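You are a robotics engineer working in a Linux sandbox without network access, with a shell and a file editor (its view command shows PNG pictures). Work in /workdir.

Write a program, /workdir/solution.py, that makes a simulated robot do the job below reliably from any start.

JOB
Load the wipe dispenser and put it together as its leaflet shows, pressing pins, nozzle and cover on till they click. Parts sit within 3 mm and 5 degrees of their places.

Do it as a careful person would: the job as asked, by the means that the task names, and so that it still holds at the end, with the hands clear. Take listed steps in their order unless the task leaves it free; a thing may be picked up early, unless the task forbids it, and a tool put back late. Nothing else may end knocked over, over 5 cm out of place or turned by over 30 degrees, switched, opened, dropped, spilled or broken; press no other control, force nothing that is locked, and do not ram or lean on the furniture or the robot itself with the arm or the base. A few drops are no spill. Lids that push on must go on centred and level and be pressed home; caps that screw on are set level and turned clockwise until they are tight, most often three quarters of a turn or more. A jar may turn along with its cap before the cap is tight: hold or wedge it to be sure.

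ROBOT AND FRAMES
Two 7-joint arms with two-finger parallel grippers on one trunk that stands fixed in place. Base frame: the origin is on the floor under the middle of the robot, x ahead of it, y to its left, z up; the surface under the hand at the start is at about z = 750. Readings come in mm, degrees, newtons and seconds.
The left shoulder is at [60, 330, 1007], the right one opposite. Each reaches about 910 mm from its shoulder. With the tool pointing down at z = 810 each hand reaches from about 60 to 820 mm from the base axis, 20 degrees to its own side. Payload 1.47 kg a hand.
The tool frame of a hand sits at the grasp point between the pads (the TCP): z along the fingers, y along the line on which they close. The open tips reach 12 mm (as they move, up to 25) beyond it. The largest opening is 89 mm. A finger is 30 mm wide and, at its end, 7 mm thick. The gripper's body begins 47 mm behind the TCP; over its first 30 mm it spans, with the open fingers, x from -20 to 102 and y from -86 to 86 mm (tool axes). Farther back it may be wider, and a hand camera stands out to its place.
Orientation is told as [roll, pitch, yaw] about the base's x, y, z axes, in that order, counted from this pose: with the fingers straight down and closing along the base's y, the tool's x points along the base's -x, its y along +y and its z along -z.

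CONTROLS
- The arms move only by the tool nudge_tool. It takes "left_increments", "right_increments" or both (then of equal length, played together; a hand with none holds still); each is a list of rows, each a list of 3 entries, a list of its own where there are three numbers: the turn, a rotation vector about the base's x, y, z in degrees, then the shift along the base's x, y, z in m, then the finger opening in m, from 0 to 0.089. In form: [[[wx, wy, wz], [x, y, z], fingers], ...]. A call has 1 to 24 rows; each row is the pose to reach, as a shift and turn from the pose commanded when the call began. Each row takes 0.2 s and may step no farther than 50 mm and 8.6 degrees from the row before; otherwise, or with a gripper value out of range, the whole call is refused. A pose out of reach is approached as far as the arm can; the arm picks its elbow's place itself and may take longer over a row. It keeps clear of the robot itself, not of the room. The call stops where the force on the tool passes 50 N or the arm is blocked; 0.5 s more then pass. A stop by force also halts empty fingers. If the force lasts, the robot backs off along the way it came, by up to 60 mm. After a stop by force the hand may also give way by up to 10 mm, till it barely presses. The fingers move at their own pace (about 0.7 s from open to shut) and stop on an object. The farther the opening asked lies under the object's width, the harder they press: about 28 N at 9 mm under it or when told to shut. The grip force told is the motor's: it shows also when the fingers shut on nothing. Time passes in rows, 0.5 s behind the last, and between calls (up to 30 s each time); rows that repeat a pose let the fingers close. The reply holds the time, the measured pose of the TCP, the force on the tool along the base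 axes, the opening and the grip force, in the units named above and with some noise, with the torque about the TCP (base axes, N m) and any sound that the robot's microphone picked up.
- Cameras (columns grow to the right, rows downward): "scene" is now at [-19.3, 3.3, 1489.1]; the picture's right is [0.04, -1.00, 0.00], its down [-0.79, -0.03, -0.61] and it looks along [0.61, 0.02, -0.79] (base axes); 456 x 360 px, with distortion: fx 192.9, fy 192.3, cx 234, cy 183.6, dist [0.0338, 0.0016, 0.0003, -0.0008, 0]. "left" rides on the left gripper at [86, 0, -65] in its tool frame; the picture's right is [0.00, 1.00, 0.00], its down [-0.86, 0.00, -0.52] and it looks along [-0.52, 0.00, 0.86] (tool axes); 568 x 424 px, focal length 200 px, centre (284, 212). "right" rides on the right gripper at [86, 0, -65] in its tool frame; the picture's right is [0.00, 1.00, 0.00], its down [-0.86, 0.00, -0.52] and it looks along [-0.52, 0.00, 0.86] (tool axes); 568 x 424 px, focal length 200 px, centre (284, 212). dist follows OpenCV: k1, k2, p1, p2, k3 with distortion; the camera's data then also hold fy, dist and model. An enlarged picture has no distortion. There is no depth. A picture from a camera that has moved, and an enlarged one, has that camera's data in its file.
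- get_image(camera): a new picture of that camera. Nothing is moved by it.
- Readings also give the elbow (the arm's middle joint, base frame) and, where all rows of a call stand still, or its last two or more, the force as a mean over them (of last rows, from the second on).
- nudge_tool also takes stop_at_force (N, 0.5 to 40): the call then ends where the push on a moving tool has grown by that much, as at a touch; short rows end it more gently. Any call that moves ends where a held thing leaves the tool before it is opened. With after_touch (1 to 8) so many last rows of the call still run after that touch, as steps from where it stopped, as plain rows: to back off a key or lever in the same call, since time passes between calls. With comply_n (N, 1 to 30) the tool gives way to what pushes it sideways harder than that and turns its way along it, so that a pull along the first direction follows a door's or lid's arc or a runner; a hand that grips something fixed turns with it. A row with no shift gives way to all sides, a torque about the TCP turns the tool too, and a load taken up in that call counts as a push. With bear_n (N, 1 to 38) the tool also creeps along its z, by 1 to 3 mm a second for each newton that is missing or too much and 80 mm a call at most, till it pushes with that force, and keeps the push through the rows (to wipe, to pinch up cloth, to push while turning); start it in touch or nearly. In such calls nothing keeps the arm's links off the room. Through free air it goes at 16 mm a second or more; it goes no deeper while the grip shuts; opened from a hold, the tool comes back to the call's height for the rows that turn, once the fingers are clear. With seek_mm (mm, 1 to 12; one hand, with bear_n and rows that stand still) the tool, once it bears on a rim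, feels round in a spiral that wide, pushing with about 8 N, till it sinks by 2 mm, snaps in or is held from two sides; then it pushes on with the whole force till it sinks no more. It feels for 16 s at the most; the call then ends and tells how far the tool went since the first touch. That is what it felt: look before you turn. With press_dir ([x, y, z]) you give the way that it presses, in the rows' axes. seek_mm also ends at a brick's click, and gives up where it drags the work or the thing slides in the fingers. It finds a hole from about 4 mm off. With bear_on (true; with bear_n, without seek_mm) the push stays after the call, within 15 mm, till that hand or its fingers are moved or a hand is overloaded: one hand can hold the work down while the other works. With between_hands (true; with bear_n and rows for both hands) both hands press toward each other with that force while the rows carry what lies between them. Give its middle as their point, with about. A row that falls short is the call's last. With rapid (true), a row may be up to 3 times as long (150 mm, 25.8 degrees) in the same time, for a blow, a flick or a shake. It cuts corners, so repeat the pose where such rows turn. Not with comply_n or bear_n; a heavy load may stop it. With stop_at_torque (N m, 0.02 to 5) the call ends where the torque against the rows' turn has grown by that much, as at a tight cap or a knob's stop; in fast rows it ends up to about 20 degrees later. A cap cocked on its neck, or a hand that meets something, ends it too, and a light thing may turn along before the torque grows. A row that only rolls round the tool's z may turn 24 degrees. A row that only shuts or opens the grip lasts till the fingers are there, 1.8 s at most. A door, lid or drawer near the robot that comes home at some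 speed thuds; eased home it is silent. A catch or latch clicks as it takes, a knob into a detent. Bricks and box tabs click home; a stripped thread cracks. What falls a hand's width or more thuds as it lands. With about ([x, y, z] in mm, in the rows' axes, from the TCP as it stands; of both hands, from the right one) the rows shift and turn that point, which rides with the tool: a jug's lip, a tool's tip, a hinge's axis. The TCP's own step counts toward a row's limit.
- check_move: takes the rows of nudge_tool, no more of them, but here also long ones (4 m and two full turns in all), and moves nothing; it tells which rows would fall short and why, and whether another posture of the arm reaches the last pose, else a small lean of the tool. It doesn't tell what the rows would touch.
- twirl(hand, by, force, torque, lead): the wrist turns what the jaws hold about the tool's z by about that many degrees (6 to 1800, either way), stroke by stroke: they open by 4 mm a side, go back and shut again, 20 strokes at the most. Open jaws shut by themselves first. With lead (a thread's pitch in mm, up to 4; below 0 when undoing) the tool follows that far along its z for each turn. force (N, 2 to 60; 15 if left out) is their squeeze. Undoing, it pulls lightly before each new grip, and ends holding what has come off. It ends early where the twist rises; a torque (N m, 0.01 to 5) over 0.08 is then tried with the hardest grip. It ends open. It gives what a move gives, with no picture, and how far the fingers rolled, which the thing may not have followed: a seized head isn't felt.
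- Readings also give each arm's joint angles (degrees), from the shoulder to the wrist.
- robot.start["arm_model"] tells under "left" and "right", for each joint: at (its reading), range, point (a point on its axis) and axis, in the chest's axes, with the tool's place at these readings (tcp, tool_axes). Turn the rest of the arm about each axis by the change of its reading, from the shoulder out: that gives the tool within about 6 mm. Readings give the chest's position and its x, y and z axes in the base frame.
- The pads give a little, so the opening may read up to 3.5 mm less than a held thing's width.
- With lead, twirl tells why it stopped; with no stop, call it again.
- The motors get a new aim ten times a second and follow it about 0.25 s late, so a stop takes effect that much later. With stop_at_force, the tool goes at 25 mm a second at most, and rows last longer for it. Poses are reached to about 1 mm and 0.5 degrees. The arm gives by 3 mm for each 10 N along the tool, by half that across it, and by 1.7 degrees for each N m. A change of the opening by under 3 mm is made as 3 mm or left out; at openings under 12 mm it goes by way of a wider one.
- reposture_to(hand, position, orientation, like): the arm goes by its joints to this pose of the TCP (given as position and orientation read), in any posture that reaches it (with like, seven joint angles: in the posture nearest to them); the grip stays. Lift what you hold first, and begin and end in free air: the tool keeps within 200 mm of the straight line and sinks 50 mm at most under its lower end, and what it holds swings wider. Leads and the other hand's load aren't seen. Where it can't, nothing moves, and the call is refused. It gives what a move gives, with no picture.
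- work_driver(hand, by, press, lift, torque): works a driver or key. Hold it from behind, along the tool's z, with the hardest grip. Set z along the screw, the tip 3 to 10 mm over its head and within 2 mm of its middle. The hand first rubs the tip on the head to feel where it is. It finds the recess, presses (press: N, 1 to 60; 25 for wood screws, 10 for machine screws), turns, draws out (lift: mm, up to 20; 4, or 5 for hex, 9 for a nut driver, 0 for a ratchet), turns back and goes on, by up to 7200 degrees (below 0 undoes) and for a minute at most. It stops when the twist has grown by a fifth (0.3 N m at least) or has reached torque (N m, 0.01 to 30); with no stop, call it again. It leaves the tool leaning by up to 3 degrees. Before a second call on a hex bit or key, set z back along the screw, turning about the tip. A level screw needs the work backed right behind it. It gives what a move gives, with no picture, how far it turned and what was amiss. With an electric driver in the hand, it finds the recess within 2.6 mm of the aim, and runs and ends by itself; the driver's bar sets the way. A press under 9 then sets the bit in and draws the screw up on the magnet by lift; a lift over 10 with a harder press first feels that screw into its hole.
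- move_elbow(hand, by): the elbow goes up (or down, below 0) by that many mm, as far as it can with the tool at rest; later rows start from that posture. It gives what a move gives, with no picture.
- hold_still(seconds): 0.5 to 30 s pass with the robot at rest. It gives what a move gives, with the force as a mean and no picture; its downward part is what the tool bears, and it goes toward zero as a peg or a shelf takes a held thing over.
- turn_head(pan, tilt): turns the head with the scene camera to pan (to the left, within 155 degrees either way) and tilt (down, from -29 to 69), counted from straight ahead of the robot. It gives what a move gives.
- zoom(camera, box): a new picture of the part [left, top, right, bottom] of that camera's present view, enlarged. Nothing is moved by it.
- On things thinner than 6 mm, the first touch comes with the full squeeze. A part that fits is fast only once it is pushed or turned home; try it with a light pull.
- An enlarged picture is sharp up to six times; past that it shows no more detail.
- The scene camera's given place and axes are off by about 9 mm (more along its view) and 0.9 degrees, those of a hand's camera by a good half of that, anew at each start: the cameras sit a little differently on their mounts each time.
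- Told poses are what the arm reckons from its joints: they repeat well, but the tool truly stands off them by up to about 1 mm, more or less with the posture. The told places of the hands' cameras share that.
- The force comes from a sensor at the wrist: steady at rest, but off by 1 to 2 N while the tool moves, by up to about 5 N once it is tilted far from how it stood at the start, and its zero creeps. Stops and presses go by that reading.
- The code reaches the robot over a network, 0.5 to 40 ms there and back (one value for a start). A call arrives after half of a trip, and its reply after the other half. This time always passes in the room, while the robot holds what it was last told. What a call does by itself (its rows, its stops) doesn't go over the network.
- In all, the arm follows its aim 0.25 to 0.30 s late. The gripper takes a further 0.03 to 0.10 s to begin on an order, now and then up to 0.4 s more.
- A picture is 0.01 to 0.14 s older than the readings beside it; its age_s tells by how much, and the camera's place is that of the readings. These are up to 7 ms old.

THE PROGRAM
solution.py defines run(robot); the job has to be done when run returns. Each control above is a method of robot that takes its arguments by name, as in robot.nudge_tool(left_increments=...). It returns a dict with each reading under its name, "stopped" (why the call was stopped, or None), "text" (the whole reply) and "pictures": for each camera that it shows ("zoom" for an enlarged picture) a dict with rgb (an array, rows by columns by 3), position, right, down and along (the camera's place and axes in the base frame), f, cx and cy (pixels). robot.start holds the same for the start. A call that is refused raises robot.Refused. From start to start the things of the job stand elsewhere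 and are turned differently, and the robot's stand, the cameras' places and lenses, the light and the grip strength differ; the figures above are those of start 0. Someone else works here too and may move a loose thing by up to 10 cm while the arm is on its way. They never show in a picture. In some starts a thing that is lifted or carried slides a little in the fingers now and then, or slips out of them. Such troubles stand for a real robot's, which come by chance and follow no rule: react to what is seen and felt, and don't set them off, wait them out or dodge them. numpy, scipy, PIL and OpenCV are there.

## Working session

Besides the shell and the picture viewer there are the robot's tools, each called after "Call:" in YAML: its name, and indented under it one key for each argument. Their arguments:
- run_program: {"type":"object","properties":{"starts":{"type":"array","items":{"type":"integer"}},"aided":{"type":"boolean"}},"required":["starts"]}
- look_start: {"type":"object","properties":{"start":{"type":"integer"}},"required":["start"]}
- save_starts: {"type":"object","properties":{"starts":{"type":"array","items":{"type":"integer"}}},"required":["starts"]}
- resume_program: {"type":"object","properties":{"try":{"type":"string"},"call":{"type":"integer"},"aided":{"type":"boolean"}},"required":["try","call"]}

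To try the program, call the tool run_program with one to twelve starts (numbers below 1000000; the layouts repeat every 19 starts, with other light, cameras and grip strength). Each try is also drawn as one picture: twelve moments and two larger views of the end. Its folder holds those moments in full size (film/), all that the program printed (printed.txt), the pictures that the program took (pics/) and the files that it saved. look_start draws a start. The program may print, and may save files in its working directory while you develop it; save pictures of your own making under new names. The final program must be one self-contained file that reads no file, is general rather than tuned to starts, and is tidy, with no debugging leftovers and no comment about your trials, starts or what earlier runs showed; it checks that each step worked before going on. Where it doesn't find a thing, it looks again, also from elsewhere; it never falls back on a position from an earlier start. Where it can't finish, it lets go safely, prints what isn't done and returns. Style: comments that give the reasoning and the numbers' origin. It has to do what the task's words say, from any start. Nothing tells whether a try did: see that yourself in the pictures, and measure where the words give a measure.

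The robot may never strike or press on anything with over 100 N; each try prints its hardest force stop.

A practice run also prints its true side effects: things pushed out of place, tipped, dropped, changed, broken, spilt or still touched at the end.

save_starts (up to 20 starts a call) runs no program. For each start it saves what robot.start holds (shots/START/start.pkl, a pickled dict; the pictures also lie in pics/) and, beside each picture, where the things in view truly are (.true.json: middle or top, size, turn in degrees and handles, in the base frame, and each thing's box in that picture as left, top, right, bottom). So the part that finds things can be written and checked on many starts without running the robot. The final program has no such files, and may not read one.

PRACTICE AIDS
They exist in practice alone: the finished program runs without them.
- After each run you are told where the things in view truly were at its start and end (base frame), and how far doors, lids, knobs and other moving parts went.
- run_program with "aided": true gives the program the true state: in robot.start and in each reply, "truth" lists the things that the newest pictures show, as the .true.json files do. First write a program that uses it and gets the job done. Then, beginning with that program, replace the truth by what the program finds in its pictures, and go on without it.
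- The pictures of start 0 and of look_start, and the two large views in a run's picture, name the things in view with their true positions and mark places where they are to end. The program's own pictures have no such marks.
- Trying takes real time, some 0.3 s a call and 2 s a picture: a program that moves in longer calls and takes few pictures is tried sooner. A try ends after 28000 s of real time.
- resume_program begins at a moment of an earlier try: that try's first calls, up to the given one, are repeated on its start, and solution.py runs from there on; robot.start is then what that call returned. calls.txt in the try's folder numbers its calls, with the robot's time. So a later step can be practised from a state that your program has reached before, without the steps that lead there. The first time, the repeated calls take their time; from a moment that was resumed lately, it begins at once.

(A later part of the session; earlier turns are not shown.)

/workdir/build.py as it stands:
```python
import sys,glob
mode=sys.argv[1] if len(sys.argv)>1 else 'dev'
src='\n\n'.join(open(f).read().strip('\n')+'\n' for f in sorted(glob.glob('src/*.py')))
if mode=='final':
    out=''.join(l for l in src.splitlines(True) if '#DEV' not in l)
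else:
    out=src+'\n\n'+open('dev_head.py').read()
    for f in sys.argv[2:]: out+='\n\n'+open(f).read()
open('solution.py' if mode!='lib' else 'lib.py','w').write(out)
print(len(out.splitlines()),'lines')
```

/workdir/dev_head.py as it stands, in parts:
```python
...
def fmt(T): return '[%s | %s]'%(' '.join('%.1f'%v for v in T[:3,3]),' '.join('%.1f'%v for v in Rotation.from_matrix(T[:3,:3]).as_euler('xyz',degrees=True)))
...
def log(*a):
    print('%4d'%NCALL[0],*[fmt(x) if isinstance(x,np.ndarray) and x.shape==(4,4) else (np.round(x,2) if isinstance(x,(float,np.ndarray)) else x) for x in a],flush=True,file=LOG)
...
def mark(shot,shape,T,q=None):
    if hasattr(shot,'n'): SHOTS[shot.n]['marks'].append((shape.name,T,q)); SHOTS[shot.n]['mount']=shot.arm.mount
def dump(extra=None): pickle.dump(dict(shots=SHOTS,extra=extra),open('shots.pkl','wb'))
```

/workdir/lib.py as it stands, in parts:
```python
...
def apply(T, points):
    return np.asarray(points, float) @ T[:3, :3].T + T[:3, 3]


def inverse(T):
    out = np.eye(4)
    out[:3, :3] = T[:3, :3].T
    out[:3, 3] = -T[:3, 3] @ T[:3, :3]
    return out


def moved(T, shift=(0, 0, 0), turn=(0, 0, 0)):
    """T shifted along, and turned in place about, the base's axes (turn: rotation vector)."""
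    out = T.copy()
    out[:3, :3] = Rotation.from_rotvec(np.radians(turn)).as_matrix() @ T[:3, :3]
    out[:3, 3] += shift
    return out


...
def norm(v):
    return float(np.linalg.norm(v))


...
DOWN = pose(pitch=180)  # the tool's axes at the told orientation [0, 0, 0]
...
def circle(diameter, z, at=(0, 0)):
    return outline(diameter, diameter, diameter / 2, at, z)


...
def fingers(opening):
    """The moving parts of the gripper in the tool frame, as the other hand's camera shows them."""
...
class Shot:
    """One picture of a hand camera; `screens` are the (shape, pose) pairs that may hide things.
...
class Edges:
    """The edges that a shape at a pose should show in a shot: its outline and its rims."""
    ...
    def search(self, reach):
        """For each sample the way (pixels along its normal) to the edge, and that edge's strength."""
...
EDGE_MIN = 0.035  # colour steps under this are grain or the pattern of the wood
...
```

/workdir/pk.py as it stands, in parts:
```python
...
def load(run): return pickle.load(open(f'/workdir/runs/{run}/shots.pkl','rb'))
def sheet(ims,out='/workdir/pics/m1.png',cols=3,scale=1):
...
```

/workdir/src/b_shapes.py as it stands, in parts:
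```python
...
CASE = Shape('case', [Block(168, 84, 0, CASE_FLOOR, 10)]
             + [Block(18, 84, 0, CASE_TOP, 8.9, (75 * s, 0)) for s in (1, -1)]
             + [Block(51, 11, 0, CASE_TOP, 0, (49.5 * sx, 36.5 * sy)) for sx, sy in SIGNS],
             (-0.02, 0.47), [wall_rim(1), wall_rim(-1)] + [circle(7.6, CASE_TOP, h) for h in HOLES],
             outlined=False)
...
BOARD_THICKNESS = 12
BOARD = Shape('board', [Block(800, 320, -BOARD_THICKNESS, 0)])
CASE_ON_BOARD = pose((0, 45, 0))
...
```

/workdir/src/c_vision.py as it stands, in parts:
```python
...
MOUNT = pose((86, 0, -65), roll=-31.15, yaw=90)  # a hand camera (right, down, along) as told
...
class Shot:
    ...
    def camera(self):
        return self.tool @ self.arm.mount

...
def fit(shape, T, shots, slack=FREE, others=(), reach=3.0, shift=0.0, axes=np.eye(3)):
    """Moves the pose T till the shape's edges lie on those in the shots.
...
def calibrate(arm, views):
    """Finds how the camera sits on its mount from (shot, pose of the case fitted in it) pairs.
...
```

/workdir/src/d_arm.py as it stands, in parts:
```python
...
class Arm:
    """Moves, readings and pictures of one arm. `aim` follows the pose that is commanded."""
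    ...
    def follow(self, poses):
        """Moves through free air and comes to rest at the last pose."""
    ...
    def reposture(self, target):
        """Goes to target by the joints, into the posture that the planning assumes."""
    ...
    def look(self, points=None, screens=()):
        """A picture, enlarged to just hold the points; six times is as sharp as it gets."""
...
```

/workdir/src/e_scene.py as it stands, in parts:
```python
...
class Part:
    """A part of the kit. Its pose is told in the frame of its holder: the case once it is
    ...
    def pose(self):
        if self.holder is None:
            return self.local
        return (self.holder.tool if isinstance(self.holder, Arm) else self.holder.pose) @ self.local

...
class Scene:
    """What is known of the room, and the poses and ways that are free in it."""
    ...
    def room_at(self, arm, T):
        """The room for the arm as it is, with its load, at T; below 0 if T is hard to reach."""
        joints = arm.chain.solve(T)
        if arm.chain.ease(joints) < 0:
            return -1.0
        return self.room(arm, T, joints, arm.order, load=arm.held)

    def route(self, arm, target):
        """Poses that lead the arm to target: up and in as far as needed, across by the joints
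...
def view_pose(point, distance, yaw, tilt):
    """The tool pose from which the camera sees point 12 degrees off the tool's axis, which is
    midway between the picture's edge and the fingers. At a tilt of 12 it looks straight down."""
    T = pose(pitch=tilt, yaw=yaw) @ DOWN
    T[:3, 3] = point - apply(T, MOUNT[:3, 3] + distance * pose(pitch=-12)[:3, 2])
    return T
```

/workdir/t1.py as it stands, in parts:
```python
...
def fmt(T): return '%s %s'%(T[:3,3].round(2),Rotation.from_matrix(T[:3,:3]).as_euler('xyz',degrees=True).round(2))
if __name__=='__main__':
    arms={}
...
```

```bash
cd /workdir; cat > vw.py <<'E'
import sys,pickle,glob,importlib
from lib import *
import lib
from pk import sheet
SH={v.name:v for v in vars(lib).values() if isinstance(v,Shape)}
class FA: pass
def loadrun(run):
    d=sorted(glob.glob(f'/workdir/runs/{run}*/shots.pkl'))[-1]
    return pickle.load(open(d,'rb'))
def mkshot(p,mount=None):
    a=FA(); a.tool=p['tool']; a.mount=p['mount'] if mount is None else mount; a.side=p['side']
    rgb=cv2.imdecode(p['jpg'],1)
    scr=[(fingers(round(p['opening'])) if n=='fingers' else SH[n],T) for n,T in p['screens']]
    s=Shot(dict(rgb=rgb,f=p['f'],cx=p['cx'],cy=p['cy']),a,scr); s.raw=rgb; s.p=p
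    return s
def draw(shot,items,others=(),label=''):
    im=(255*(shot.raw/255)**0.75).astype(np.uint8).copy()
    for sh,T in items:
        e=Edges(shot,sh,T,others)
        if len(e.uv)==0: continue
        g,st=e.search(0.8); good=(np.abs(g)<np.maximum(0.4*e.scale,1))&(st>EDGE_MIN)
        for (u,v),g in zip(e.uv,good): cv2.circle(im,(int(u*16-8),int(v*16-8)),14,(0,255,0) if g else (255,0,0),-1,cv2.LINE_AA,4)
    cv2.putText(im,label,(3,18),0,0.6,(255,255,0),2)
    return im
if __name__=='__main__':
    D=loadrun(sys.argv[1])['shots']; sel=sys.argv[2]
    if sel.startswith('c'):
        a,b=map(int,sel[1:].split(':')); idx=[i for i,p in enumerate(D) if a<=p['call']<=b]
    else: idx=eval(f'list(range(len(D)))[{sel}]') if ':' in sel else eval(f'[{sel}]')
    ims=[]
    for i in idx:
        p=D[i]; s=mkshot(p); last={}
        for n,T,q in p['marks']: last[(n,tuple((T[:3,3]/15).round()))]=(n,T,q)
        ims.append(draw(s,[(SH[n],T) for n,T,q in last.values()],label='%d c%d %s %s'%(i,p['call'],p['side'][0],' '.join('%.2f'%q for _,_,q in last.values() if q is not None))))
    cols=int(sys.argv[3]) if len(sys.argv)>3 else 4
    sheet(ims,cols=min(cols,len(ims)),scale=float(sys.argv[4]) if len(sys.argv)>4 else 0.7)
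E
python3 build.py lib; python3 vw.py 011 0:4
```

```text
855 lines
```

View /workdir/pics/m1.png

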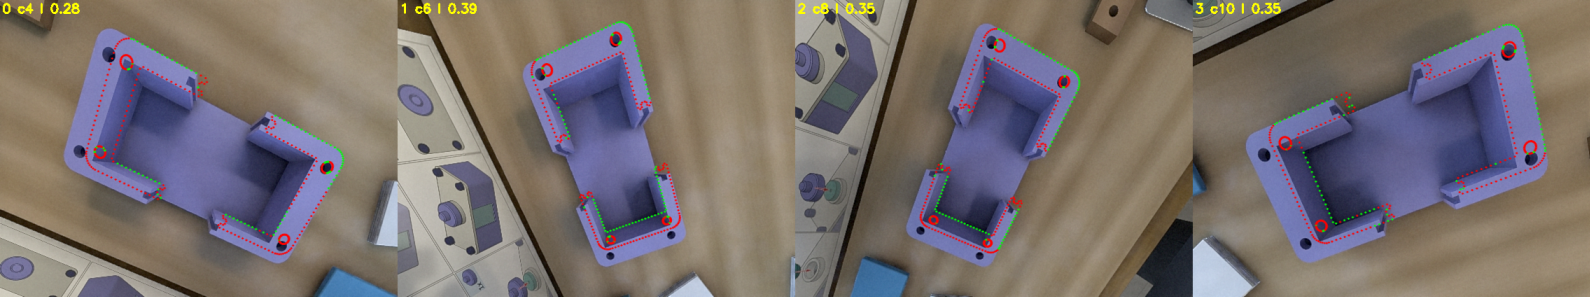

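```bash
cd /workdir; python3 - <<'E'
from vw import *
D=loadrun('011')['shots']; views=[]
a=FA(); a.mount=MOUNT
for p in D:
    s=mkshot(p); s.arm=a; res=[]
    for dz in(-14,-7,0,7,14):
        C,q=fit(CASE,pose((500,10,762+dz),yaw=-90),[s],(30,30,30,1,1,5),shift=25,reach=4); res.append((q,dz,C))
    print([(round(q,2),dz) for q,dz,C in res],fmt(max(res,key=lambda r:r[0])[2]))
    views.append((s,max(res,key=lambda r:r[0])[2]))
C,sc=calibrate(a,views); print(fmt(C),sc,fmt(inverse(MOUNT)@a.mount))
E
```

```text
[(0.35, -14), (0.42, -7), (0.31, 0), (0.48, 7), (0.98, 14)] [492.6 9.6 776.8 | -0.1 0.1 -89.6]
[(0.44, -14), (0.42, -7), (0.34, 0), (0.56, 7), (1.0, 14)] [495.2 4.3 777.2 | -0.1 -0.1 -89.6]
[(0.41, -14), (0.39, -7), (0.35, 0), (0.55, 7), (0.99, 14)] [500.2 2.6 777.0 | -0.1 -0.1 -89.7]
[(0.44, -14), (0.35, -7), (0.34, 0), (0.45, 7), (0.99, 14)] [505.7 5.1 777.2 | 0.0 -0.1 -89.7]
[(0.35, -14), (0.34, -7), (0.35, 0), (0.45, 7), (0.98, 14)] [507.4 10.5 777.3 | -0.0 -0.0 -89.6]
[500.0 10.0 774.2 | 0.0 0.0 -91.8] 0.13850404839797048 [-2.8 5.1 4.8 | -0.1 -0.7 2.0]
```

```bash
cd /workdir; cat > x_survey.py <<'E'
def run(robot):
    try:
        arms=[Arm(robot,s) for s in('left','right')]; sc=Scene(arms)
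        tr=robot.start['truth']; b=[t for t in tr if 'board' in t['name']][0]['centre']
        sc.board=pose((b[0],b[1],762),yaw=-90); case=Part(CASE,sc.board@CASE_ON_BOARD); sc.parts.append(case)
        park={a:pose((350,s*350,1040),yaw=s*60)@DOWN for a,s in zip(arms,(1,-1))}
        for a in arms: a.reposture(park[a])
        for a,s in zip(arms,(1,-1)):
            views=[]; t=time.time()
            for yaw,tilts in ((25,(-25,-12,35)),(70,(-22,35,-10)),(110,(12,25,-10)),(150,(-22,40,28)),(195,(40,28,-10)),(235,(-22,35,12))):
                for tilt in tilts:
                    T=view_pose(case.middle,240,s*yaw,tilt)
                    if sc.room_at(a,T)>10: break
                else: log('no view',yaw); continue
                a.follow(sc.route(a,T))
                shot=a.look(apply(case.pose,CASE.middle+(CASE.corners-CASE.middle)*1.3))
                sight=shot.camera[:3,3]-case.middle; sight/=norm(sight)
                C,q=max((fit(CASE,moved(case.pose,d*sight),[shot],(30,30,30,1,1,5),shift=22,reach=4) for d in(0,-6,6,-12,12,-18,18)),key=lambda r:r[1]); mark(shot,CASE,C,q); log('case',yaw,tilt,C,q)
                if q>0.7: views.append((shot,C))
            C,scat=calibrate(a,views); log('CAL',C,scat,inverse(MOUNT)@a.mount,time.time()-t)
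            c=apply(sc.board,(-s*200,-20,0))
            for yaws in ((25,45),(100,120,140)):
              for yaw in yaws:
                T=view_pose(c,370,s*yaw,12)
                if sc.room_at(a,T)>10:
                    a.follow(sc.route(a,T)); sh=a.look(c+np.array([[x,y,0] for x in(-200,200) for y in(-250,250)])); mark(sh,BOARD,sc.board); break
            a.follow(sc.route(a,park[a]))
    except Exception: traceback.print_exc(file=LOG); print('CRASH')
    dump()
E
python3 build.py dev x_survey.py
```

```text
886 lines
```

Call:
run_program:
  starts: [2]
  aided: true

```text
start 2: the program ran to its end; ended at 73 s after 38 calls; force stops 0; side effects: none; picture: runs/012_start2/film.png
truly, at the start (base frame, mm): moisture pad middle [560.0, 225.0, 775.0], turned -90.0 degrees; wipe refill middle [451.0, 231.0, 770.0], turned -70.0 degrees; wipe refill middle [308.0, 251.0, 770.0], turned -98.0 degrees; weight plate middle [365.0, -206.0, 769.0], turned 8.0 degrees; side window middle [455.0, 376.0, 792.0], turned 0.0 degrees; side window middle [455.0, 336.0, 792.0], turned 0.0 degrees; dispenser lid middle [579.0, -267.0, 773.0], turned -117.0 degrees; corner pin middle [286.0, -129.0, 763.0], turned -95.0 degrees; corner pin middle [397.0, -327.0, 770.0], turned -10.0 degrees; corner pin middle [483.0, -377.0, 770.0], turned -4.0 degrees; corner pin middle [479.0, -229.0, 770.0], turned -71.0 degrees; nozzle middle [286.0, 138.0, 765.0], turned -81.0 degrees; nozzle cover middle [319.0, -340.0, 775.0], turned -61.0 degrees; dispenser case middle [500.0, 10.0, 798.0], turned -90.0 degrees; dispenser parts board middle [455.0, 10.0, 764.0], turned -90.0 degrees; dispenser leaflet middle [721.0, 50.0, 883.0], turned -90.0 degrees
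truly, at the end (base frame, mm): moisture pad middle [560.0, 225.0, 775.0], turned -90.0 degrees; wipe refill middle [451.0, 231.0, 770.0], turned -70.0 degrees; wipe refill middle [308.0, 251.0, 770.0], turned -98.0 degrees; weight plate middle [365.0, -206.0, 769.0], turned 8.0 degrees; side window middle [455.0, 376.0, 792.0], turned 0.0 degrees; side window middle [455.0, 336.0, 792.0], turned 0.0 degrees; dispenser lid middle [579.0, -267.0, 773.0], turned -117.0 degrees; corner pin middle [286.0, -129.0, 763.0], turned -95.0 degrees; corner pin middle [397.0, -327.0, 770.0], turned -10.0 degrees; corner pin middle [483.0, -377.0, 770.0], turned -4.0 degrees; corner pin middle [479.0, -229.0, 770.0], turned -71.0 degrees; nozzle middle [286.0, 138.0, 765.0], turned -81.0 degrees; nozzle cover middle [319.0, -340.0, 775.0], turned -61.0 degrees; dispenser case middle [500.0, 10.0, 798.0], turned -90.0 degrees
truly, parts that move: navy bottle lid turns from 0 (shut) to 150 (open) degrees: -0 at the start, -0 to -0 on the way, -0 at the end
```

```bash
cd /workdir; grep -v '   \. ' runs/012*_start2/log.txt | cut -c1-200; python3 vw.py 012 0:20
```

```text
   4 case 25 -25 [486.0 6.2 769.7 | 0.1 -0.1 -89.7] 0.98
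   6 case 70 -22 [492.9 -2.4 770.6 | 0.2 -0.1 -89.8] 0.99
   8 case 110 12 [499.8 2.5 777.3 | -0.1 -0.1 -89.7] 0.99
  10 case 150 -22 [511.1 0.7 770.8 | 0.1 0.1 -89.7] 0.99
  12 case 195 40 [499.9 7.2 778.7 | 0.1 -0.2 -89.7] 0.99
  14 case 235 -22 [509.7 19.9 770.6 | -0.3 0.0 -89.7] 0.93
  14 CAL [500.0 10.0 762.2 | 0.0 0.0 -90.1] 0.12 [-2.5 1.6 16.3 | -0.0 -0.2 0.4] 17.74
  22 case 25 -25 [502.2 2.8 760.8 | 0.1 -0.2 -90.5] 0.99
  24 case 70 -22 [496.8 3.8 760.9 | 0.1 -0.0 -90.4] 0.96
  26 case 110 12 [493.1 8.3 757.7 | -0.5 -0.1 -90.3] 0.99
  28 case 150 28 [494.7 13.4 756.8 | -0.4 0.2 -90.2] 0.99
  30 case 195 40 [499.9 15.8 756.6 | -0.2 0.5 -90.1] 0.99
  32 case 235 -22 [500.7 17.9 761.0 | -0.1 0.3 -90.4] 0.99
  32 CAL [499.6 10.1 762.3 | 0.0 0.0 -90.0] 0.2 [4.2 -0.5 -5.1 | 0.4 0.3 -0.2] 16.76Traceback (most recent call last):
  File "/workdir/vw.py", line 34, in <module>
    ims.append(draw(s,[(SH[n],T) for n,T,q in last.values()],label='%d c%d %s %s'%(i,p['call'],p['side'][0],' '.join('%.2f'%q for _,_,q in last.values() if q is not None))))
               ~~~~^^^^^^^^^^^^^^^^^^^^^^^^^^^^^^^^^^^^^^^^^^^^^^^^^^^^^^^^^^^^^^^^^^^^^^^^^^^^^^^^^^^^^^^^^^^^^^^^^^^^^^^^^^^^^^^^^^^^^^^^^^^^^^^^^^^^^^^^^^^^^^^^^^^^^^^^^
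  File "/workdir/vw.py", line 21, in draw
    g,st=e.search(0.8); good=(np.abs(g)<np.maximum(0.4*e.scale,1))&(st>EDGE_MIN)
         ~~~~~~~~^^^^^
  File "/workdir/lib.py", line 404, in search
    strength = self.strength(c[:, :-4], c[:, 4:])
  File "/workdir/lib.py", line 390, in strength
    off_in, off_out = (np.linalg.norm(c[..., :2] - self.shape.tint, axis=-1) for c in (inner, outer))
    ^^^^^^^^^^^^^^^
  File "/workdir/lib.py", line 390, in <genexpr>
    off_in, off_out = (np.linalg.norm(c[..., :2] - self.shape.tint, axis=-1) for c in (inner, outer))
                                      ~~~~~~~~~~~^~~~~~~~~~~~~~~~~
TypeError: unsupported operand type(s) for -: 'float' and 'NoneType'
```

View /workdir/pics/m1.png

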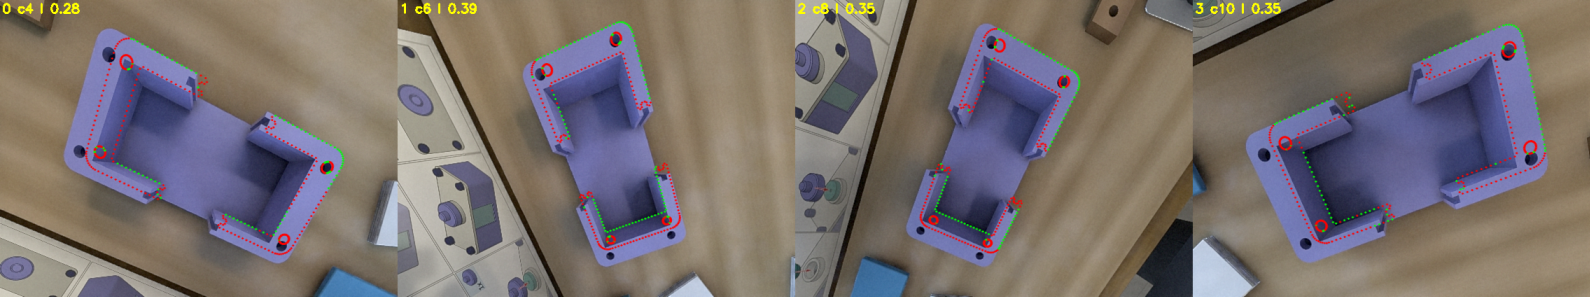

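Call:
run_program:
  starts: [5,8,9,11,12,14,17,18]
  aided: true

```text
start 5: the program ran to its end; ended at 65 s after 36 calls; force stops 0; side effects: none; picture: runs/013_start5/film.png
truly, at the start (base frame, mm): moisture pad middle [710.0, 325.0, 775.0], turned -90.0 degrees; wipe refill middle [610.0, 325.0, 770.0], turned -90.0 degrees; wipe refill middle [488.0, 375.0, 770.0], turned 6.0 degrees; weight plate middle [533.0, 190.0, 769.0], turned 1.0 degrees; side window middle [605.0, 476.0, 792.0], turned 0.0 degrees; side window middle [605.0, 436.0, 792.0], turned 0.0 degrees; dispenser lid middle [700.0, -115.0, 773.0], turned -90.0 degrees; corner pin middle [572.0, -98.0, 770.0], turned -117.0 degrees; corner pin middle [460.0, -123.0, 770.0], turned -55.0 degrees; corner pin middle [553.0, -63.0, 770.0], turned -150.0 degrees; corner pin middle [627.0, -225.0, 770.0], turned 167.0 degrees; nozzle middle [522.0, -141.0, 770.0], turned -7.0 degrees; nozzle cover middle [547.0, -207.0, 775.0], turned 10.0 degrees; dispenser case middle [650.0, 110.0, 798.0], turned -90.0 degrees; dispenser parts board middle [605.0, 110.0, 764.0], turned -90.0 degrees
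truly, at the end (base frame, mm): moisture pad middle [710.0, 325.0, 775.0], turned -90.0 degrees; wipe refill middle [610.0, 325.0, 770.0], turned -90.0 degrees; wipe refill middle [488.0, 375.0, 770.0], turned 6.0 degrees; weight plate middle [533.0, 190.0, 769.0], turned 1.0 degrees; side window middle [605.0, 476.0, 792.0], turned 0.0 degrees; side window middle [605.0, 436.0, 792.0], turned 0.0 degrees; dispenser lid middle [700.0, -115.0, 773.0], turned -90.0 degrees; corner pin middle [572.0, -98.0, 770.0], turned -117.0 degrees; corner pin middle [460.0, -123.0, 770.0], turned -55.0 degrees; corner pin middle [553.0, -63.0, 770.0], turned -150.0 degrees; corner pin middle [627.0, -225.0, 770.0], turned 167.0 degrees; nozzle middle [522.0, -141.0, 770.0], turned -7.0 degrees; nozzle cover middle [547.0, -207.0, 775.0], turned 10.0 degrees

start 8: the program ran to its end; ended at 74 s after 38 calls; force stops 0; side effects: none; picture: runs/013_start8/film.png
truly, at the start (base frame, mm): moisture pad middle [560.0, 175.0, 775.0], turned -90.0 degrees; wipe refill middle [460.0, 175.0, 770.0], turned -90.0 degrees; wipe refill middle [324.0, 265.0, 770.0], turned 68.0 degrees; weight plate middle [291.0, -109.0, 768.0], turned 88.0 degrees; side window middle [455.0, 326.0, 792.0], turned 0.0 degrees; side window middle [455.0, 286.0, 792.0], turned 0.0 degrees; dispenser lid middle [550.0, -265.0, 773.0], turned -90.0 degrees; corner pin middle [423.0, 4.0, 770.0], turned -59.0 degrees; corner pin middle [418.0, -235.0, 770.0], turned -144.0 degrees; corner pin middle [402.0, -307.0, 770.0], turned -47.0 degrees; corner pin middle [348.0, -183.0, 770.0], turned -114.0 degrees; nozzle middle [403.0, -144.0, 770.0], turned 114.0 degrees; nozzle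 cover middle [473.0, -402.0, 775.0], turned -66.0 degrees; dispenser case middle [500.0, -40.0, 798.0], turned -90.0 degrees; dispenser parts board middle [455.0, -40.0, 764.0], turned -90.0 degrees; dispenser leaflet middle [721.0, 0.0, 883.0], turned -90.0 degrees
truly, at the end (base frame, mm): moisture pad middle [560.0, 175.0, 775.0], turned -90.0 degrees; wipe refill middle [460.0, 175.0, 770.0], turned -90.0 degrees; wipe refill middle [324.0, 265.0, 770.0], turned 68.0 degrees; weight plate middle [291.0, -109.0, 768.0], turned 88.0 degrees; side window middle [455.0, 326.0, 792.0], turned 0.0 degrees; side window middle [455.0, 286.0, 792.0], turned 0.0 degrees; dispenser lid middle [550.0, -265.0, 773.0], turned -90.0 degrees; corner pin middle [423.0, 4.0, 770.0], turned -59.0 degrees; corner pin middle [418.0, -235.0, 770.0], turned -144.0 degrees; corner pin middle [402.0, -307.0, 770.0], turned -47.0 degrees; corner pin middle [348.0, -183.0, 770.0], turned -114.0 degrees; nozzle middle [403.0, -144.0, 770.0], turned 114.0 degrees; nozzle cover middle [473.0, -402.0, 775.0], turned -66.0 degrees; dispenser case middle [500.0, -40.0, 798.0], turned -90.0 degrees; dispenser parts board middle [455.0, -40.0, 764.0], turned -90.0 degrees

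start 9: the program ran to its end; ended at 72 s after 38 calls; force stops 0; side effects: none; picture: runs/013_start9/film.png
truly, at the start (base frame, mm): moisture pad middle [510.0, 225.0, 775.0], turned -90.0 degrees; wipe refill middle [410.0, 225.0, 770.0], turned -90.0 degrees; wipe refill middle [287.0, 232.0, 770.0], turned 59.0 degrees; weight plate middle [336.0, 11.0, 769.0], turned -113.0 degrees; side window middle [405.0, 376.0, 792.0], turned 0.0 degrees; side window middle [405.0, 336.0, 792.0], turned 0.0 degrees; dispenser lid middle [500.0, -215.0, 773.0], turned -90.0 degrees; corner pin middle [296.0, -316.0, 770.0], turned -157.0 degrees; corner pin middle [364.0, -107.0, 770.0], turned -61.0 degrees; corner pin middle [430.0, -157.0, 770.0], turned -87.0 degrees; corner pin middle [384.0, -369.0, 770.0], turned -145.0 degrees; nozzle middle [232.0, -261.0, 764.0], turned 139.0 degrees; nozzle cover middle [236.0, -133.0, 772.0], turned 101.0 degrees; dispenser case middle [450.0, 10.0, 798.0], turned -90.0 degrees; dispenser leaflet middle [671.0, 50.0, 883.0], turned -90.0 degrees; dispenser parts board middle [405.0, 10.0, 764.0], turned -90.0 degrees
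truly, at the end (base frame, mm): moisture pad middle [510.0, 225.0, 775.0], turned -90.0 degrees; wipe refill middle [410.0, 225.0, 770.0], turned -90.0 degrees; wipe refill middle [287.0, 232.0, 770.0], turned 59.0 degrees; weight plate middle [336.0, 11.0, 769.0], turned -113.0 degrees; side window middle [405.0, 376.0, 792.0], turned 0.0 degrees; side window middle [405.0, 336.0, 792.0], turned 0.0 degrees; dispenser lid middle [500.0, -215.0, 773.0], turned -90.0 degrees; corner pin middle [296.0, -316.0, 770.0], turned -157.0 degrees; corner pin middle [364.0, -107.0, 770.0], turned -61.0 degrees; corner pin middle [430.0, -157.0, 770.0], turned -87.0 degrees; corner pin middle [384.0, -369.0, 770.0], turned -145.0 degrees; nozzle middle [232.0, -261.0, 764.0], turned 139.0 degrees; nozzle cover middle [236.0, -133.0, 772.0], turned 101.0 degrees; dispenser case middle [450.0, 10.0, 798.0], turned -90.0 degrees; dispenser parts board middle [405.0, 10.0, 764.0], turned -90.0 degrees; wet wipe middle [678.0, -236.0, 759.0], its own corners [[690.0, -217.0, 756.0], [725.0, -195.0, 753.0], [630.0, -283.0, 772.0], [638.0, -295.0, 750.0]], 27% lying open

start 11: the program ran to its end; ended at 69 s after 38 calls; force stops 0; side effects: none; picture: runs/013_start11/film.png
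truly, at the start (base frame, mm): moisture pad middle [660.0, 275.0, 775.0], turned -90.0 degrees; wipe refill middle [442.0, 389.0, 770.0], turned -124.0 degrees; wipe refill middle [473.0, 237.0, 770.0], turned 77.0 degrees; weight plate middle [435.0, -33.0, 769.0], turned -18.0 degrees; side window middle [555.0, 426.0, 792.0], turned 0.0 degrees; side window middle [555.0, 386.0, 792.0], turned 0.0 degrees; dispenser lid middle [672.0, -249.0, 773.0], turned -128.0 degrees; corner pin middle [505.0, 61.0, 770.0], turned -73.0 degrees; corner pin middle [531.0, -55.0, 770.0], turned -81.0 degrees; corner pin middle [448.0, 39.0, 770.0], turned -59.0 degrees; corner pin middle [452.0, -301.0, 770.0], turned -166.0 degrees; nozzle middle [610.0, -118.0, 770.0], turned 27.0 degrees; nozzle cover middle [387.0, -287.0, 773.0], turned 77.0 degrees; dispenser case middle [600.0, 60.0, 798.0], turned -90.0 degrees; dispenser parts board middle [555.0, 60.0, 764.0], turned -90.0 degrees; dispenser leaflet middle [821.0, 100.0, 883.0], turned -90.0 degrees
truly, at the end (base frame, mm): moisture pad middle [660.0, 275.0, 775.0], turned -90.0 degrees; wipe refill middle [442.0, 389.0, 770.0], turned -124.0 degrees; wipe refill middle [473.0, 237.0, 770.0], turned 77.0 degrees; weight plate middle [435.0, -33.0, 769.0], turned -18.0 degrees; side window middle [555.0, 426.0, 792.0], turned 0.0 degrees; side window middle [555.0, 386.0, 792.0], turned 0.0 degrees; dispenser lid middle [672.0, -249.0, 773.0], turned -128.0 degrees; corner pin middle [505.0, 61.0, 770.0], turned -73.0 degrees; corner pin middle [531.0, -55.0, 770.0], turned -81.0 degrees; corner pin middle [448.0, 39.0, 770.0], turned -59.0 degrees; corner pin middle [452.0, -301.0, 770.0], turned -166.0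 degrees; nozzle middle [610.0, -118.0, 770.0], turned 27.0 degrees; nozzle cover middle [387.0, -287.0, 773.0], turned 77.0 degrees

start 12: the program ran to its end; ended at 68 s after 38 calls; force stops 0; side effects: none; picture: runs/013_start12/film.png
truly, at the start (base frame, mm): moisture pad middle [660.0, 225.0, 775.0], turned -90.0 degrees; wipe refill middle [529.0, 148.0, 770.0], turned 9.0 degrees; wipe refill middle [451.0, 258.0, 770.0], turned 8.0 degrees; weight plate middle [414.0, 14.0, 769.0], turned -121.0 degrees; side window middle [555.0, 376.0, 792.0], turned 0.0 degrees; side window middle [555.0, 336.0, 792.0], turned 0.0 degrees; dispenser lid middle [669.0, -269.0, 770.0], turned 167.0 degrees; corner pin middle [502.0, -344.0, 770.0], turned 1.0 degrees; corner pin middle [435.0, -144.0, 770.0], turned -3.0 degrees; corner pin middle [405.0, -84.0, 770.0], turned -38.0 degrees; corner pin middle [480.0, -207.0, 770.0], turned 27.0 degrees; nozzle middle [490.0, -111.0, 770.0], turned -31.0 degrees; nozzle cover middle [443.0, -308.0, 775.0], turned -115.0 degrees; dispenser case middle [600.0, 10.0, 798.0], turned -90.0 degrees; dispenser parts board middle [555.0, 10.0, 764.0], turned -90.0 degrees
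truly, at the end (base frame, mm): moisture pad middle [660.0, 225.0, 775.0], turned -90.0 degrees; wipe refill middle [529.0, 148.0, 770.0], turned 9.0 degrees; wipe refill middle [451.0, 258.0, 770.0], turned 8.0 degrees; weight plate middle [414.0, 14.0, 769.0], turned -121.0 degrees; side window middle [555.0, 376.0, 792.0], turned 0.0 degrees; side window middle [555.0, 336.0, 792.0], turned 0.0 degrees; dispenser lid middle [669.0, -269.0, 770.0], turned 167.0 degrees; corner pin middle [502.0, -344.0, 770.0], turned 1.0 degrees; corner pin middle [435.0, -144.0, 770.0], turned -3.0 degrees; corner pin middle [405.0, -84.0, 770.0], turned -38.0 degrees; corner pin middle [480.0, -207.0, 770.0], turned 27.0 degrees; nozzle middle [490.0, -111.0, 770.0], turned -31.0 degrees; nozzle cover middle [443.0, -308.0, 775.0], turned -115.0 degrees

start 14: the program ran to its end; ended at 71 s after 38 calls; force stops 0; side effects: none; picture: runs/013_start14/film.png
truly, at the start (base frame, mm): moisture pad middle [560.0, 175.0, 775.0], turned -90.0 degrees; wipe refill middle [460.0, 175.0, 770.0], turned -90.0 degrees; wipe refill middle [369.0, 208.0, 770.0], turned 85.0 degrees; weight plate middle [329.0, 16.0, 769.0], turned 36.0 degrees; side window middle [455.0, 326.0, 792.0], turned 0.0 degrees; side window middle [455.0, 286.0, 792.0], turned 0.0 degrees; dispenser lid middle [522.0, -310.0, 773.0], turned 93.0 degrees; corner pin middle [395.0, -75.0, 770.0], turned 135.0 degrees; corner pin middle [274.0, -324.0, 763.0], turned 174.0 degrees; corner pin middle [409.0, -411.0, 770.0], turned 122.0 degrees; corner pin middle [463.0, -160.0, 770.0], turned -131.0 degrees; nozzle middle [335.0, -377.0, 770.0], turned 162.0 degrees; nozzle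 cover middle [411.0, -198.0, 775.0], turned -12.0 degrees; dispenser case middle [500.0, -40.0, 798.0], turned -90.0 degrees; dispenser parts board middle [455.0, -40.0, 764.0], turned -90.0 degrees; dispenser leaflet middle [721.0, 0.0, 883.0], turned -90.0 degrees
truly, at the end (base frame, mm): moisture pad middle [560.0, 175.0, 775.0], turned -90.0 degrees; wipe refill middle [460.0, 175.0, 770.0], turned -90.0 degrees; wipe refill middle [369.0, 208.0, 770.0], turned 85.0 degrees; weight plate middle [329.0, 16.0, 769.0], turned 36.0 degrees; side window middle [455.0, 326.0, 792.0], turned 0.0 degrees; side window middle [455.0, 286.0, 792.0], turned 0.0 degrees; dispenser lid middle [522.0, -310.0, 773.0], turned 93.0 degrees; corner pin middle [395.0, -75.0, 770.0], turned 135.0 degrees; corner pin middle [274.0, -324.0, 763.0], turned 174.0 degrees; corner pin middle [409.0, -411.0, 770.0], turned 122.0 degrees; corner pin middle [463.0, -160.0, 770.0], turned -131.0 degrees; nozzle middle [335.0, -377.0, 770.0], turned 162.0 degrees; nozzle cover middle [411.0, -198.0, 775.0], turned -12.0 degrees; dispenser case middle [500.0, -40.0, 798.0], turned -90.0 degrees; dispenser parts board middle [455.0, -40.0, 764.0], turned -90.0 degrees

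start 17: the program ran to its end; ended at 70 s after 38 calls; force stops 0; side effects: none; picture: runs/013_start17/film.png
truly, at the start (base frame, mm): moisture pad middle [610.0, 225.0, 775.0], turned -90.0 degrees; wipe refill middle [510.0, 225.0, 770.0], turned -90.0 degrees; wipe refill middle [424.0, 186.0, 770.0], turned -108.0 degrees; weight plate middle [377.0, -77.0, 769.0], turned -150.0 degrees; side window middle [505.0, 376.0, 792.0], turned 0.0 degrees; side window middle [505.0, 336.0, 792.0], turned 0.0 degrees; dispenser lid middle [620.0, -233.0, 770.0], turned 6.0 degrees; corner pin middle [527.0, -367.0, 770.0], turned 11.0 degrees; corner pin middle [652.0, 1.0, 770.0], turned -31.0 degrees; corner pin middle [397.0, 64.0, 770.0], turned 103.0 degrees; corner pin middle [388.0, 25.0, 770.0], turned 128.0 degrees; nozzle middle [349.0, -242.0, 770.0], turned -89.0 degrees; nozzle cover middle [424.0, -305.0, 775.0], turned 52.0 degrees; dispenser case middle [550.0, 10.0, 798.0], turned -90.0 degrees; dispenser parts board middle [505.0, 10.0, 764.0], turned -90.0 degrees; dispenser leaflet middle [771.0, 50.0, 883.0], turned -90.0 degrees
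truly, at the end (base frame, mm): moisture pad middle [610.0, 225.0, 775.0], turned -90.0 degrees; wipe refill middle [510.0, 225.0, 770.0], turned -90.0 degrees; wipe refill middle [424.0, 186.0, 770.0], turned -108.0 degrees; weight plate middle [377.0, -77.0, 769.0], turned -150.0 degrees; side window middle [505.0, 376.0, 792.0], turned 0.0 degrees; side window middle [505.0, 336.0, 792.0], turned 0.0 degrees; dispenser lid middle [620.0, -233.0, 770.0], turned 6.0 degrees; corner pin middle [527.0, -367.0, 770.0], turned 11.0 degrees; corner pin middle [652.0, 1.0, 770.0], turned -31.0 degrees; corner pin middle [397.0, 64.0, 770.0], turned 103.0 degrees; corner pin middle [388.0, 25.0, 770.0], turned 128.0 degrees; nozzle middle [349.0, -242.0, 770.0], turned -89.0 degrees; nozzle cover middle [424.0, -305.0, 775.0], turned 52.0 degrees
CRASH

start 18: the program ran to its end; ended at 69 s after 38 calls; force stops 0; side effects: none; picture: runs/013_start18/film.png
truly, at the start (base frame, mm): moisture pad middle [660.0, 175.0, 775.0], turned -90.0 degrees; wipe refill middle [458.0, 121.0, 770.0], turned 61.0 degrees; wipe refill middle [461.0, 280.0, 770.0], turned -114.0 degrees; weight plate middle [422.0, -49.0, 769.0], turned 124.0 degrees; side window middle [555.0, 326.0, 792.0], turned 0.0 degrees; side window middle [555.0, 286.0, 792.0], turned 0.0 degrees; dispenser lid middle [650.0, -265.0, 773.0], turned -90.0 degrees; corner pin middle [510.0, -421.0, 770.0], turned -82.0 degrees; corner pin middle [430.0, -142.0, 770.0], turned 140.0 degrees; corner pin middle [507.0, -169.0, 770.0], turned -144.0 degrees; corner pin middle [373.0, -380.0, 758.0], turned -176.0 degrees; nozzle middle [537.0, -380.0, 770.0], turned -2.0 degrees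; nozzle cover middle [448.0, -351.0, 775.0], turned -117.0 degrees; dispenser case middle [600.0, -40.0, 798.0], turned -90.0 degrees; dispenser parts board middle [555.0, -40.0, 764.0], turned -90.0 degrees; dispenser leaflet middle [821.0, 0.0, 883.0], turned -90.0 degrees
truly, at the end (base frame, mm): moisture pad middle [660.0, 175.0, 775.0], turned -90.0 degrees; wipe refill middle [458.0, 121.0, 770.0], turned 61.0 degrees; wipe refill middle [461.0, 280.0, 770.0], turned -114.0 degrees; weight plate middle [422.0, -49.0, 769.0], turned 124.0 degrees; side window middle [555.0, 326.0, 792.0], turned 0.0 degrees; side window middle [555.0, 286.0, 792.0], turned 0.0 degrees; dispenser lid middle [650.0, -265.0, 773.0], turned -90.0 degrees; corner pin middle [510.0, -421.0, 770.0], turned -82.0 degrees; corner pin middle [430.0, -142.0, 770.0], turned 140.0 degrees; corner pin middle [507.0, -169.0, 770.0], turned -144.0 degrees; corner pin middle [373.0, -380.0, 758.0], turned -176.0 degrees; nozzle middle [537.0, -380.0, 770.0], turned -2.0 degrees; nozzle cover middle [448.0, -351.0, 775.0], turned -117.0 degrees
```

```bash
cd /workdir; sed -i "s/BOARD = Shape('board', \[Block(800, 320, -BOARD_THICKNESS, 0)\])/BOARD = Shape('board', [Block(800, 320, -BOARD_THICKNESS, 0)], (0.2, -0.28))/" src/b_shapes.py; python3 build.py lib; grep -hE 'CAL|no view|Error|Retry' runs/013*/log.txt | cut -c1-150; python3 - <<'E'
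from vw import *
import glob
ims=[]
for r in ('012_start2','013_start9','013_start11','013_start17'):
    for p in loadrun(r)['shots']:
        if p['marks'] and p['marks'][0][0]=='board': ims.append(draw(mkshot(p),[],label=r[4:]+p['side'][0]))
sheet(ims,cols=4,scale=0.8)
E
```

```text
855 lines
  14 CAL [600.1 60.0 762.3 | 0.0 0.0 -89.9] 0.17 [10.1 -1.4 -8.9 | 0.7 0.5 0.1] 17.68
  32 CAL [599.8 60.2 761.7 | 0.0 0.0 -90.2] 0.17 [-0.8 -0.6 0.3 | 0.4 -0.4 -0.0] 17.02
  14 CAL [600.7 9.8 762.8 | 0.0 0.0 -89.9] 0.19 [-4.0 -5.0 0.1 | -0.6 0.5 0.1] 18.31
  32 CAL [598.5 10.9 761.4 | 0.0 0.0 -89.3] 0.25 [-2.6 0.1 -6.4 | 0.2 0.2 -0.9] 17.02
  14 CAL [500.1 -40.0 762.1 | 0.0 0.0 -90.2] 0.17 [2.3 -3.4 -6.9 | -0.0 -0.7 0.6] 18.74
  32 CAL [500.3 -40.1 762.3 | 0.0 0.0 -90.1] 0.14 [1.9 -4.2 -4.2 | 0.1 -0.3 0.3] 17.99
  14 CAL [550.0 9.8 762.0 | 0.0 0.0 -90.1] 0.14 [4.7 3.5 6.0 | 0.1 0.4 0.1] 17.81
  32 CAL [548.8 10.7 761.3 | 0.0 0.0 -89.4] 0.21 [-0.7 -0.0 -6.0 | -0.6 -0.1 -0.1] 16.93
    raise Retry(f'the {self.side} arm was stopped: {self.stopped}')
<run_path>.Retry: the right arm was stopped: stopped in row 6 (right hand): the arm was blocked (forearm on something outside); the commanded pose is 
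  14 CAL [600.1 -40.3 762.1 | 0.0 0.0 -90.0] 0.21 [-0.7 -0.7 -8.1 | 0.3 -0.2 0.0] 17.31
  32 CAL [599.3 -39.1 762.6 | 0.0 0.0 -90.0] 0.21 [-2.3 1.1 -7.3 | 0.8 -0.0 -0.0] 16.42
  14 CAL [649.8 109.5 761.7 | 0.0 0.0 -90.2] 0.17 [-0.4 0.6 0.9 | 0.2 -0.5 0.1] 18.87
  30 no view 235
  30 CAL [649.7 108.8 762.0 | 0.0 0.0 -90.3] 0.18 [-0.3 -0.4 1.7 | -0.4 0.1 0.2] 14.05
  14 CAL [500.2 -40.6 762.4 | 0.0 0.0 -90.8] 0.27 [-2.1 -0.5 5.9 | -0.2 -0.7 0.7] 20.18
  32 CAL [500.2 -40.4 762.4 | 0.0 0.0 -89.9] 0.13 [-5.3 0.2 5.8 | 0.1 0.4 0.0] 17.7
  14 CAL [450.5 9.8 761.2 | 0.0 0.0 -90.4] 0.24 [2.7 -1.0 1.9 | 0.2 -1.0 0.5] 20.07
  32 CAL [450.7 10.1 761.4 | 0.0 0.0 -90.0] 0.14 [1.5 3.2 0.0 | 0.1 -0.1 0.2] 17.94
```

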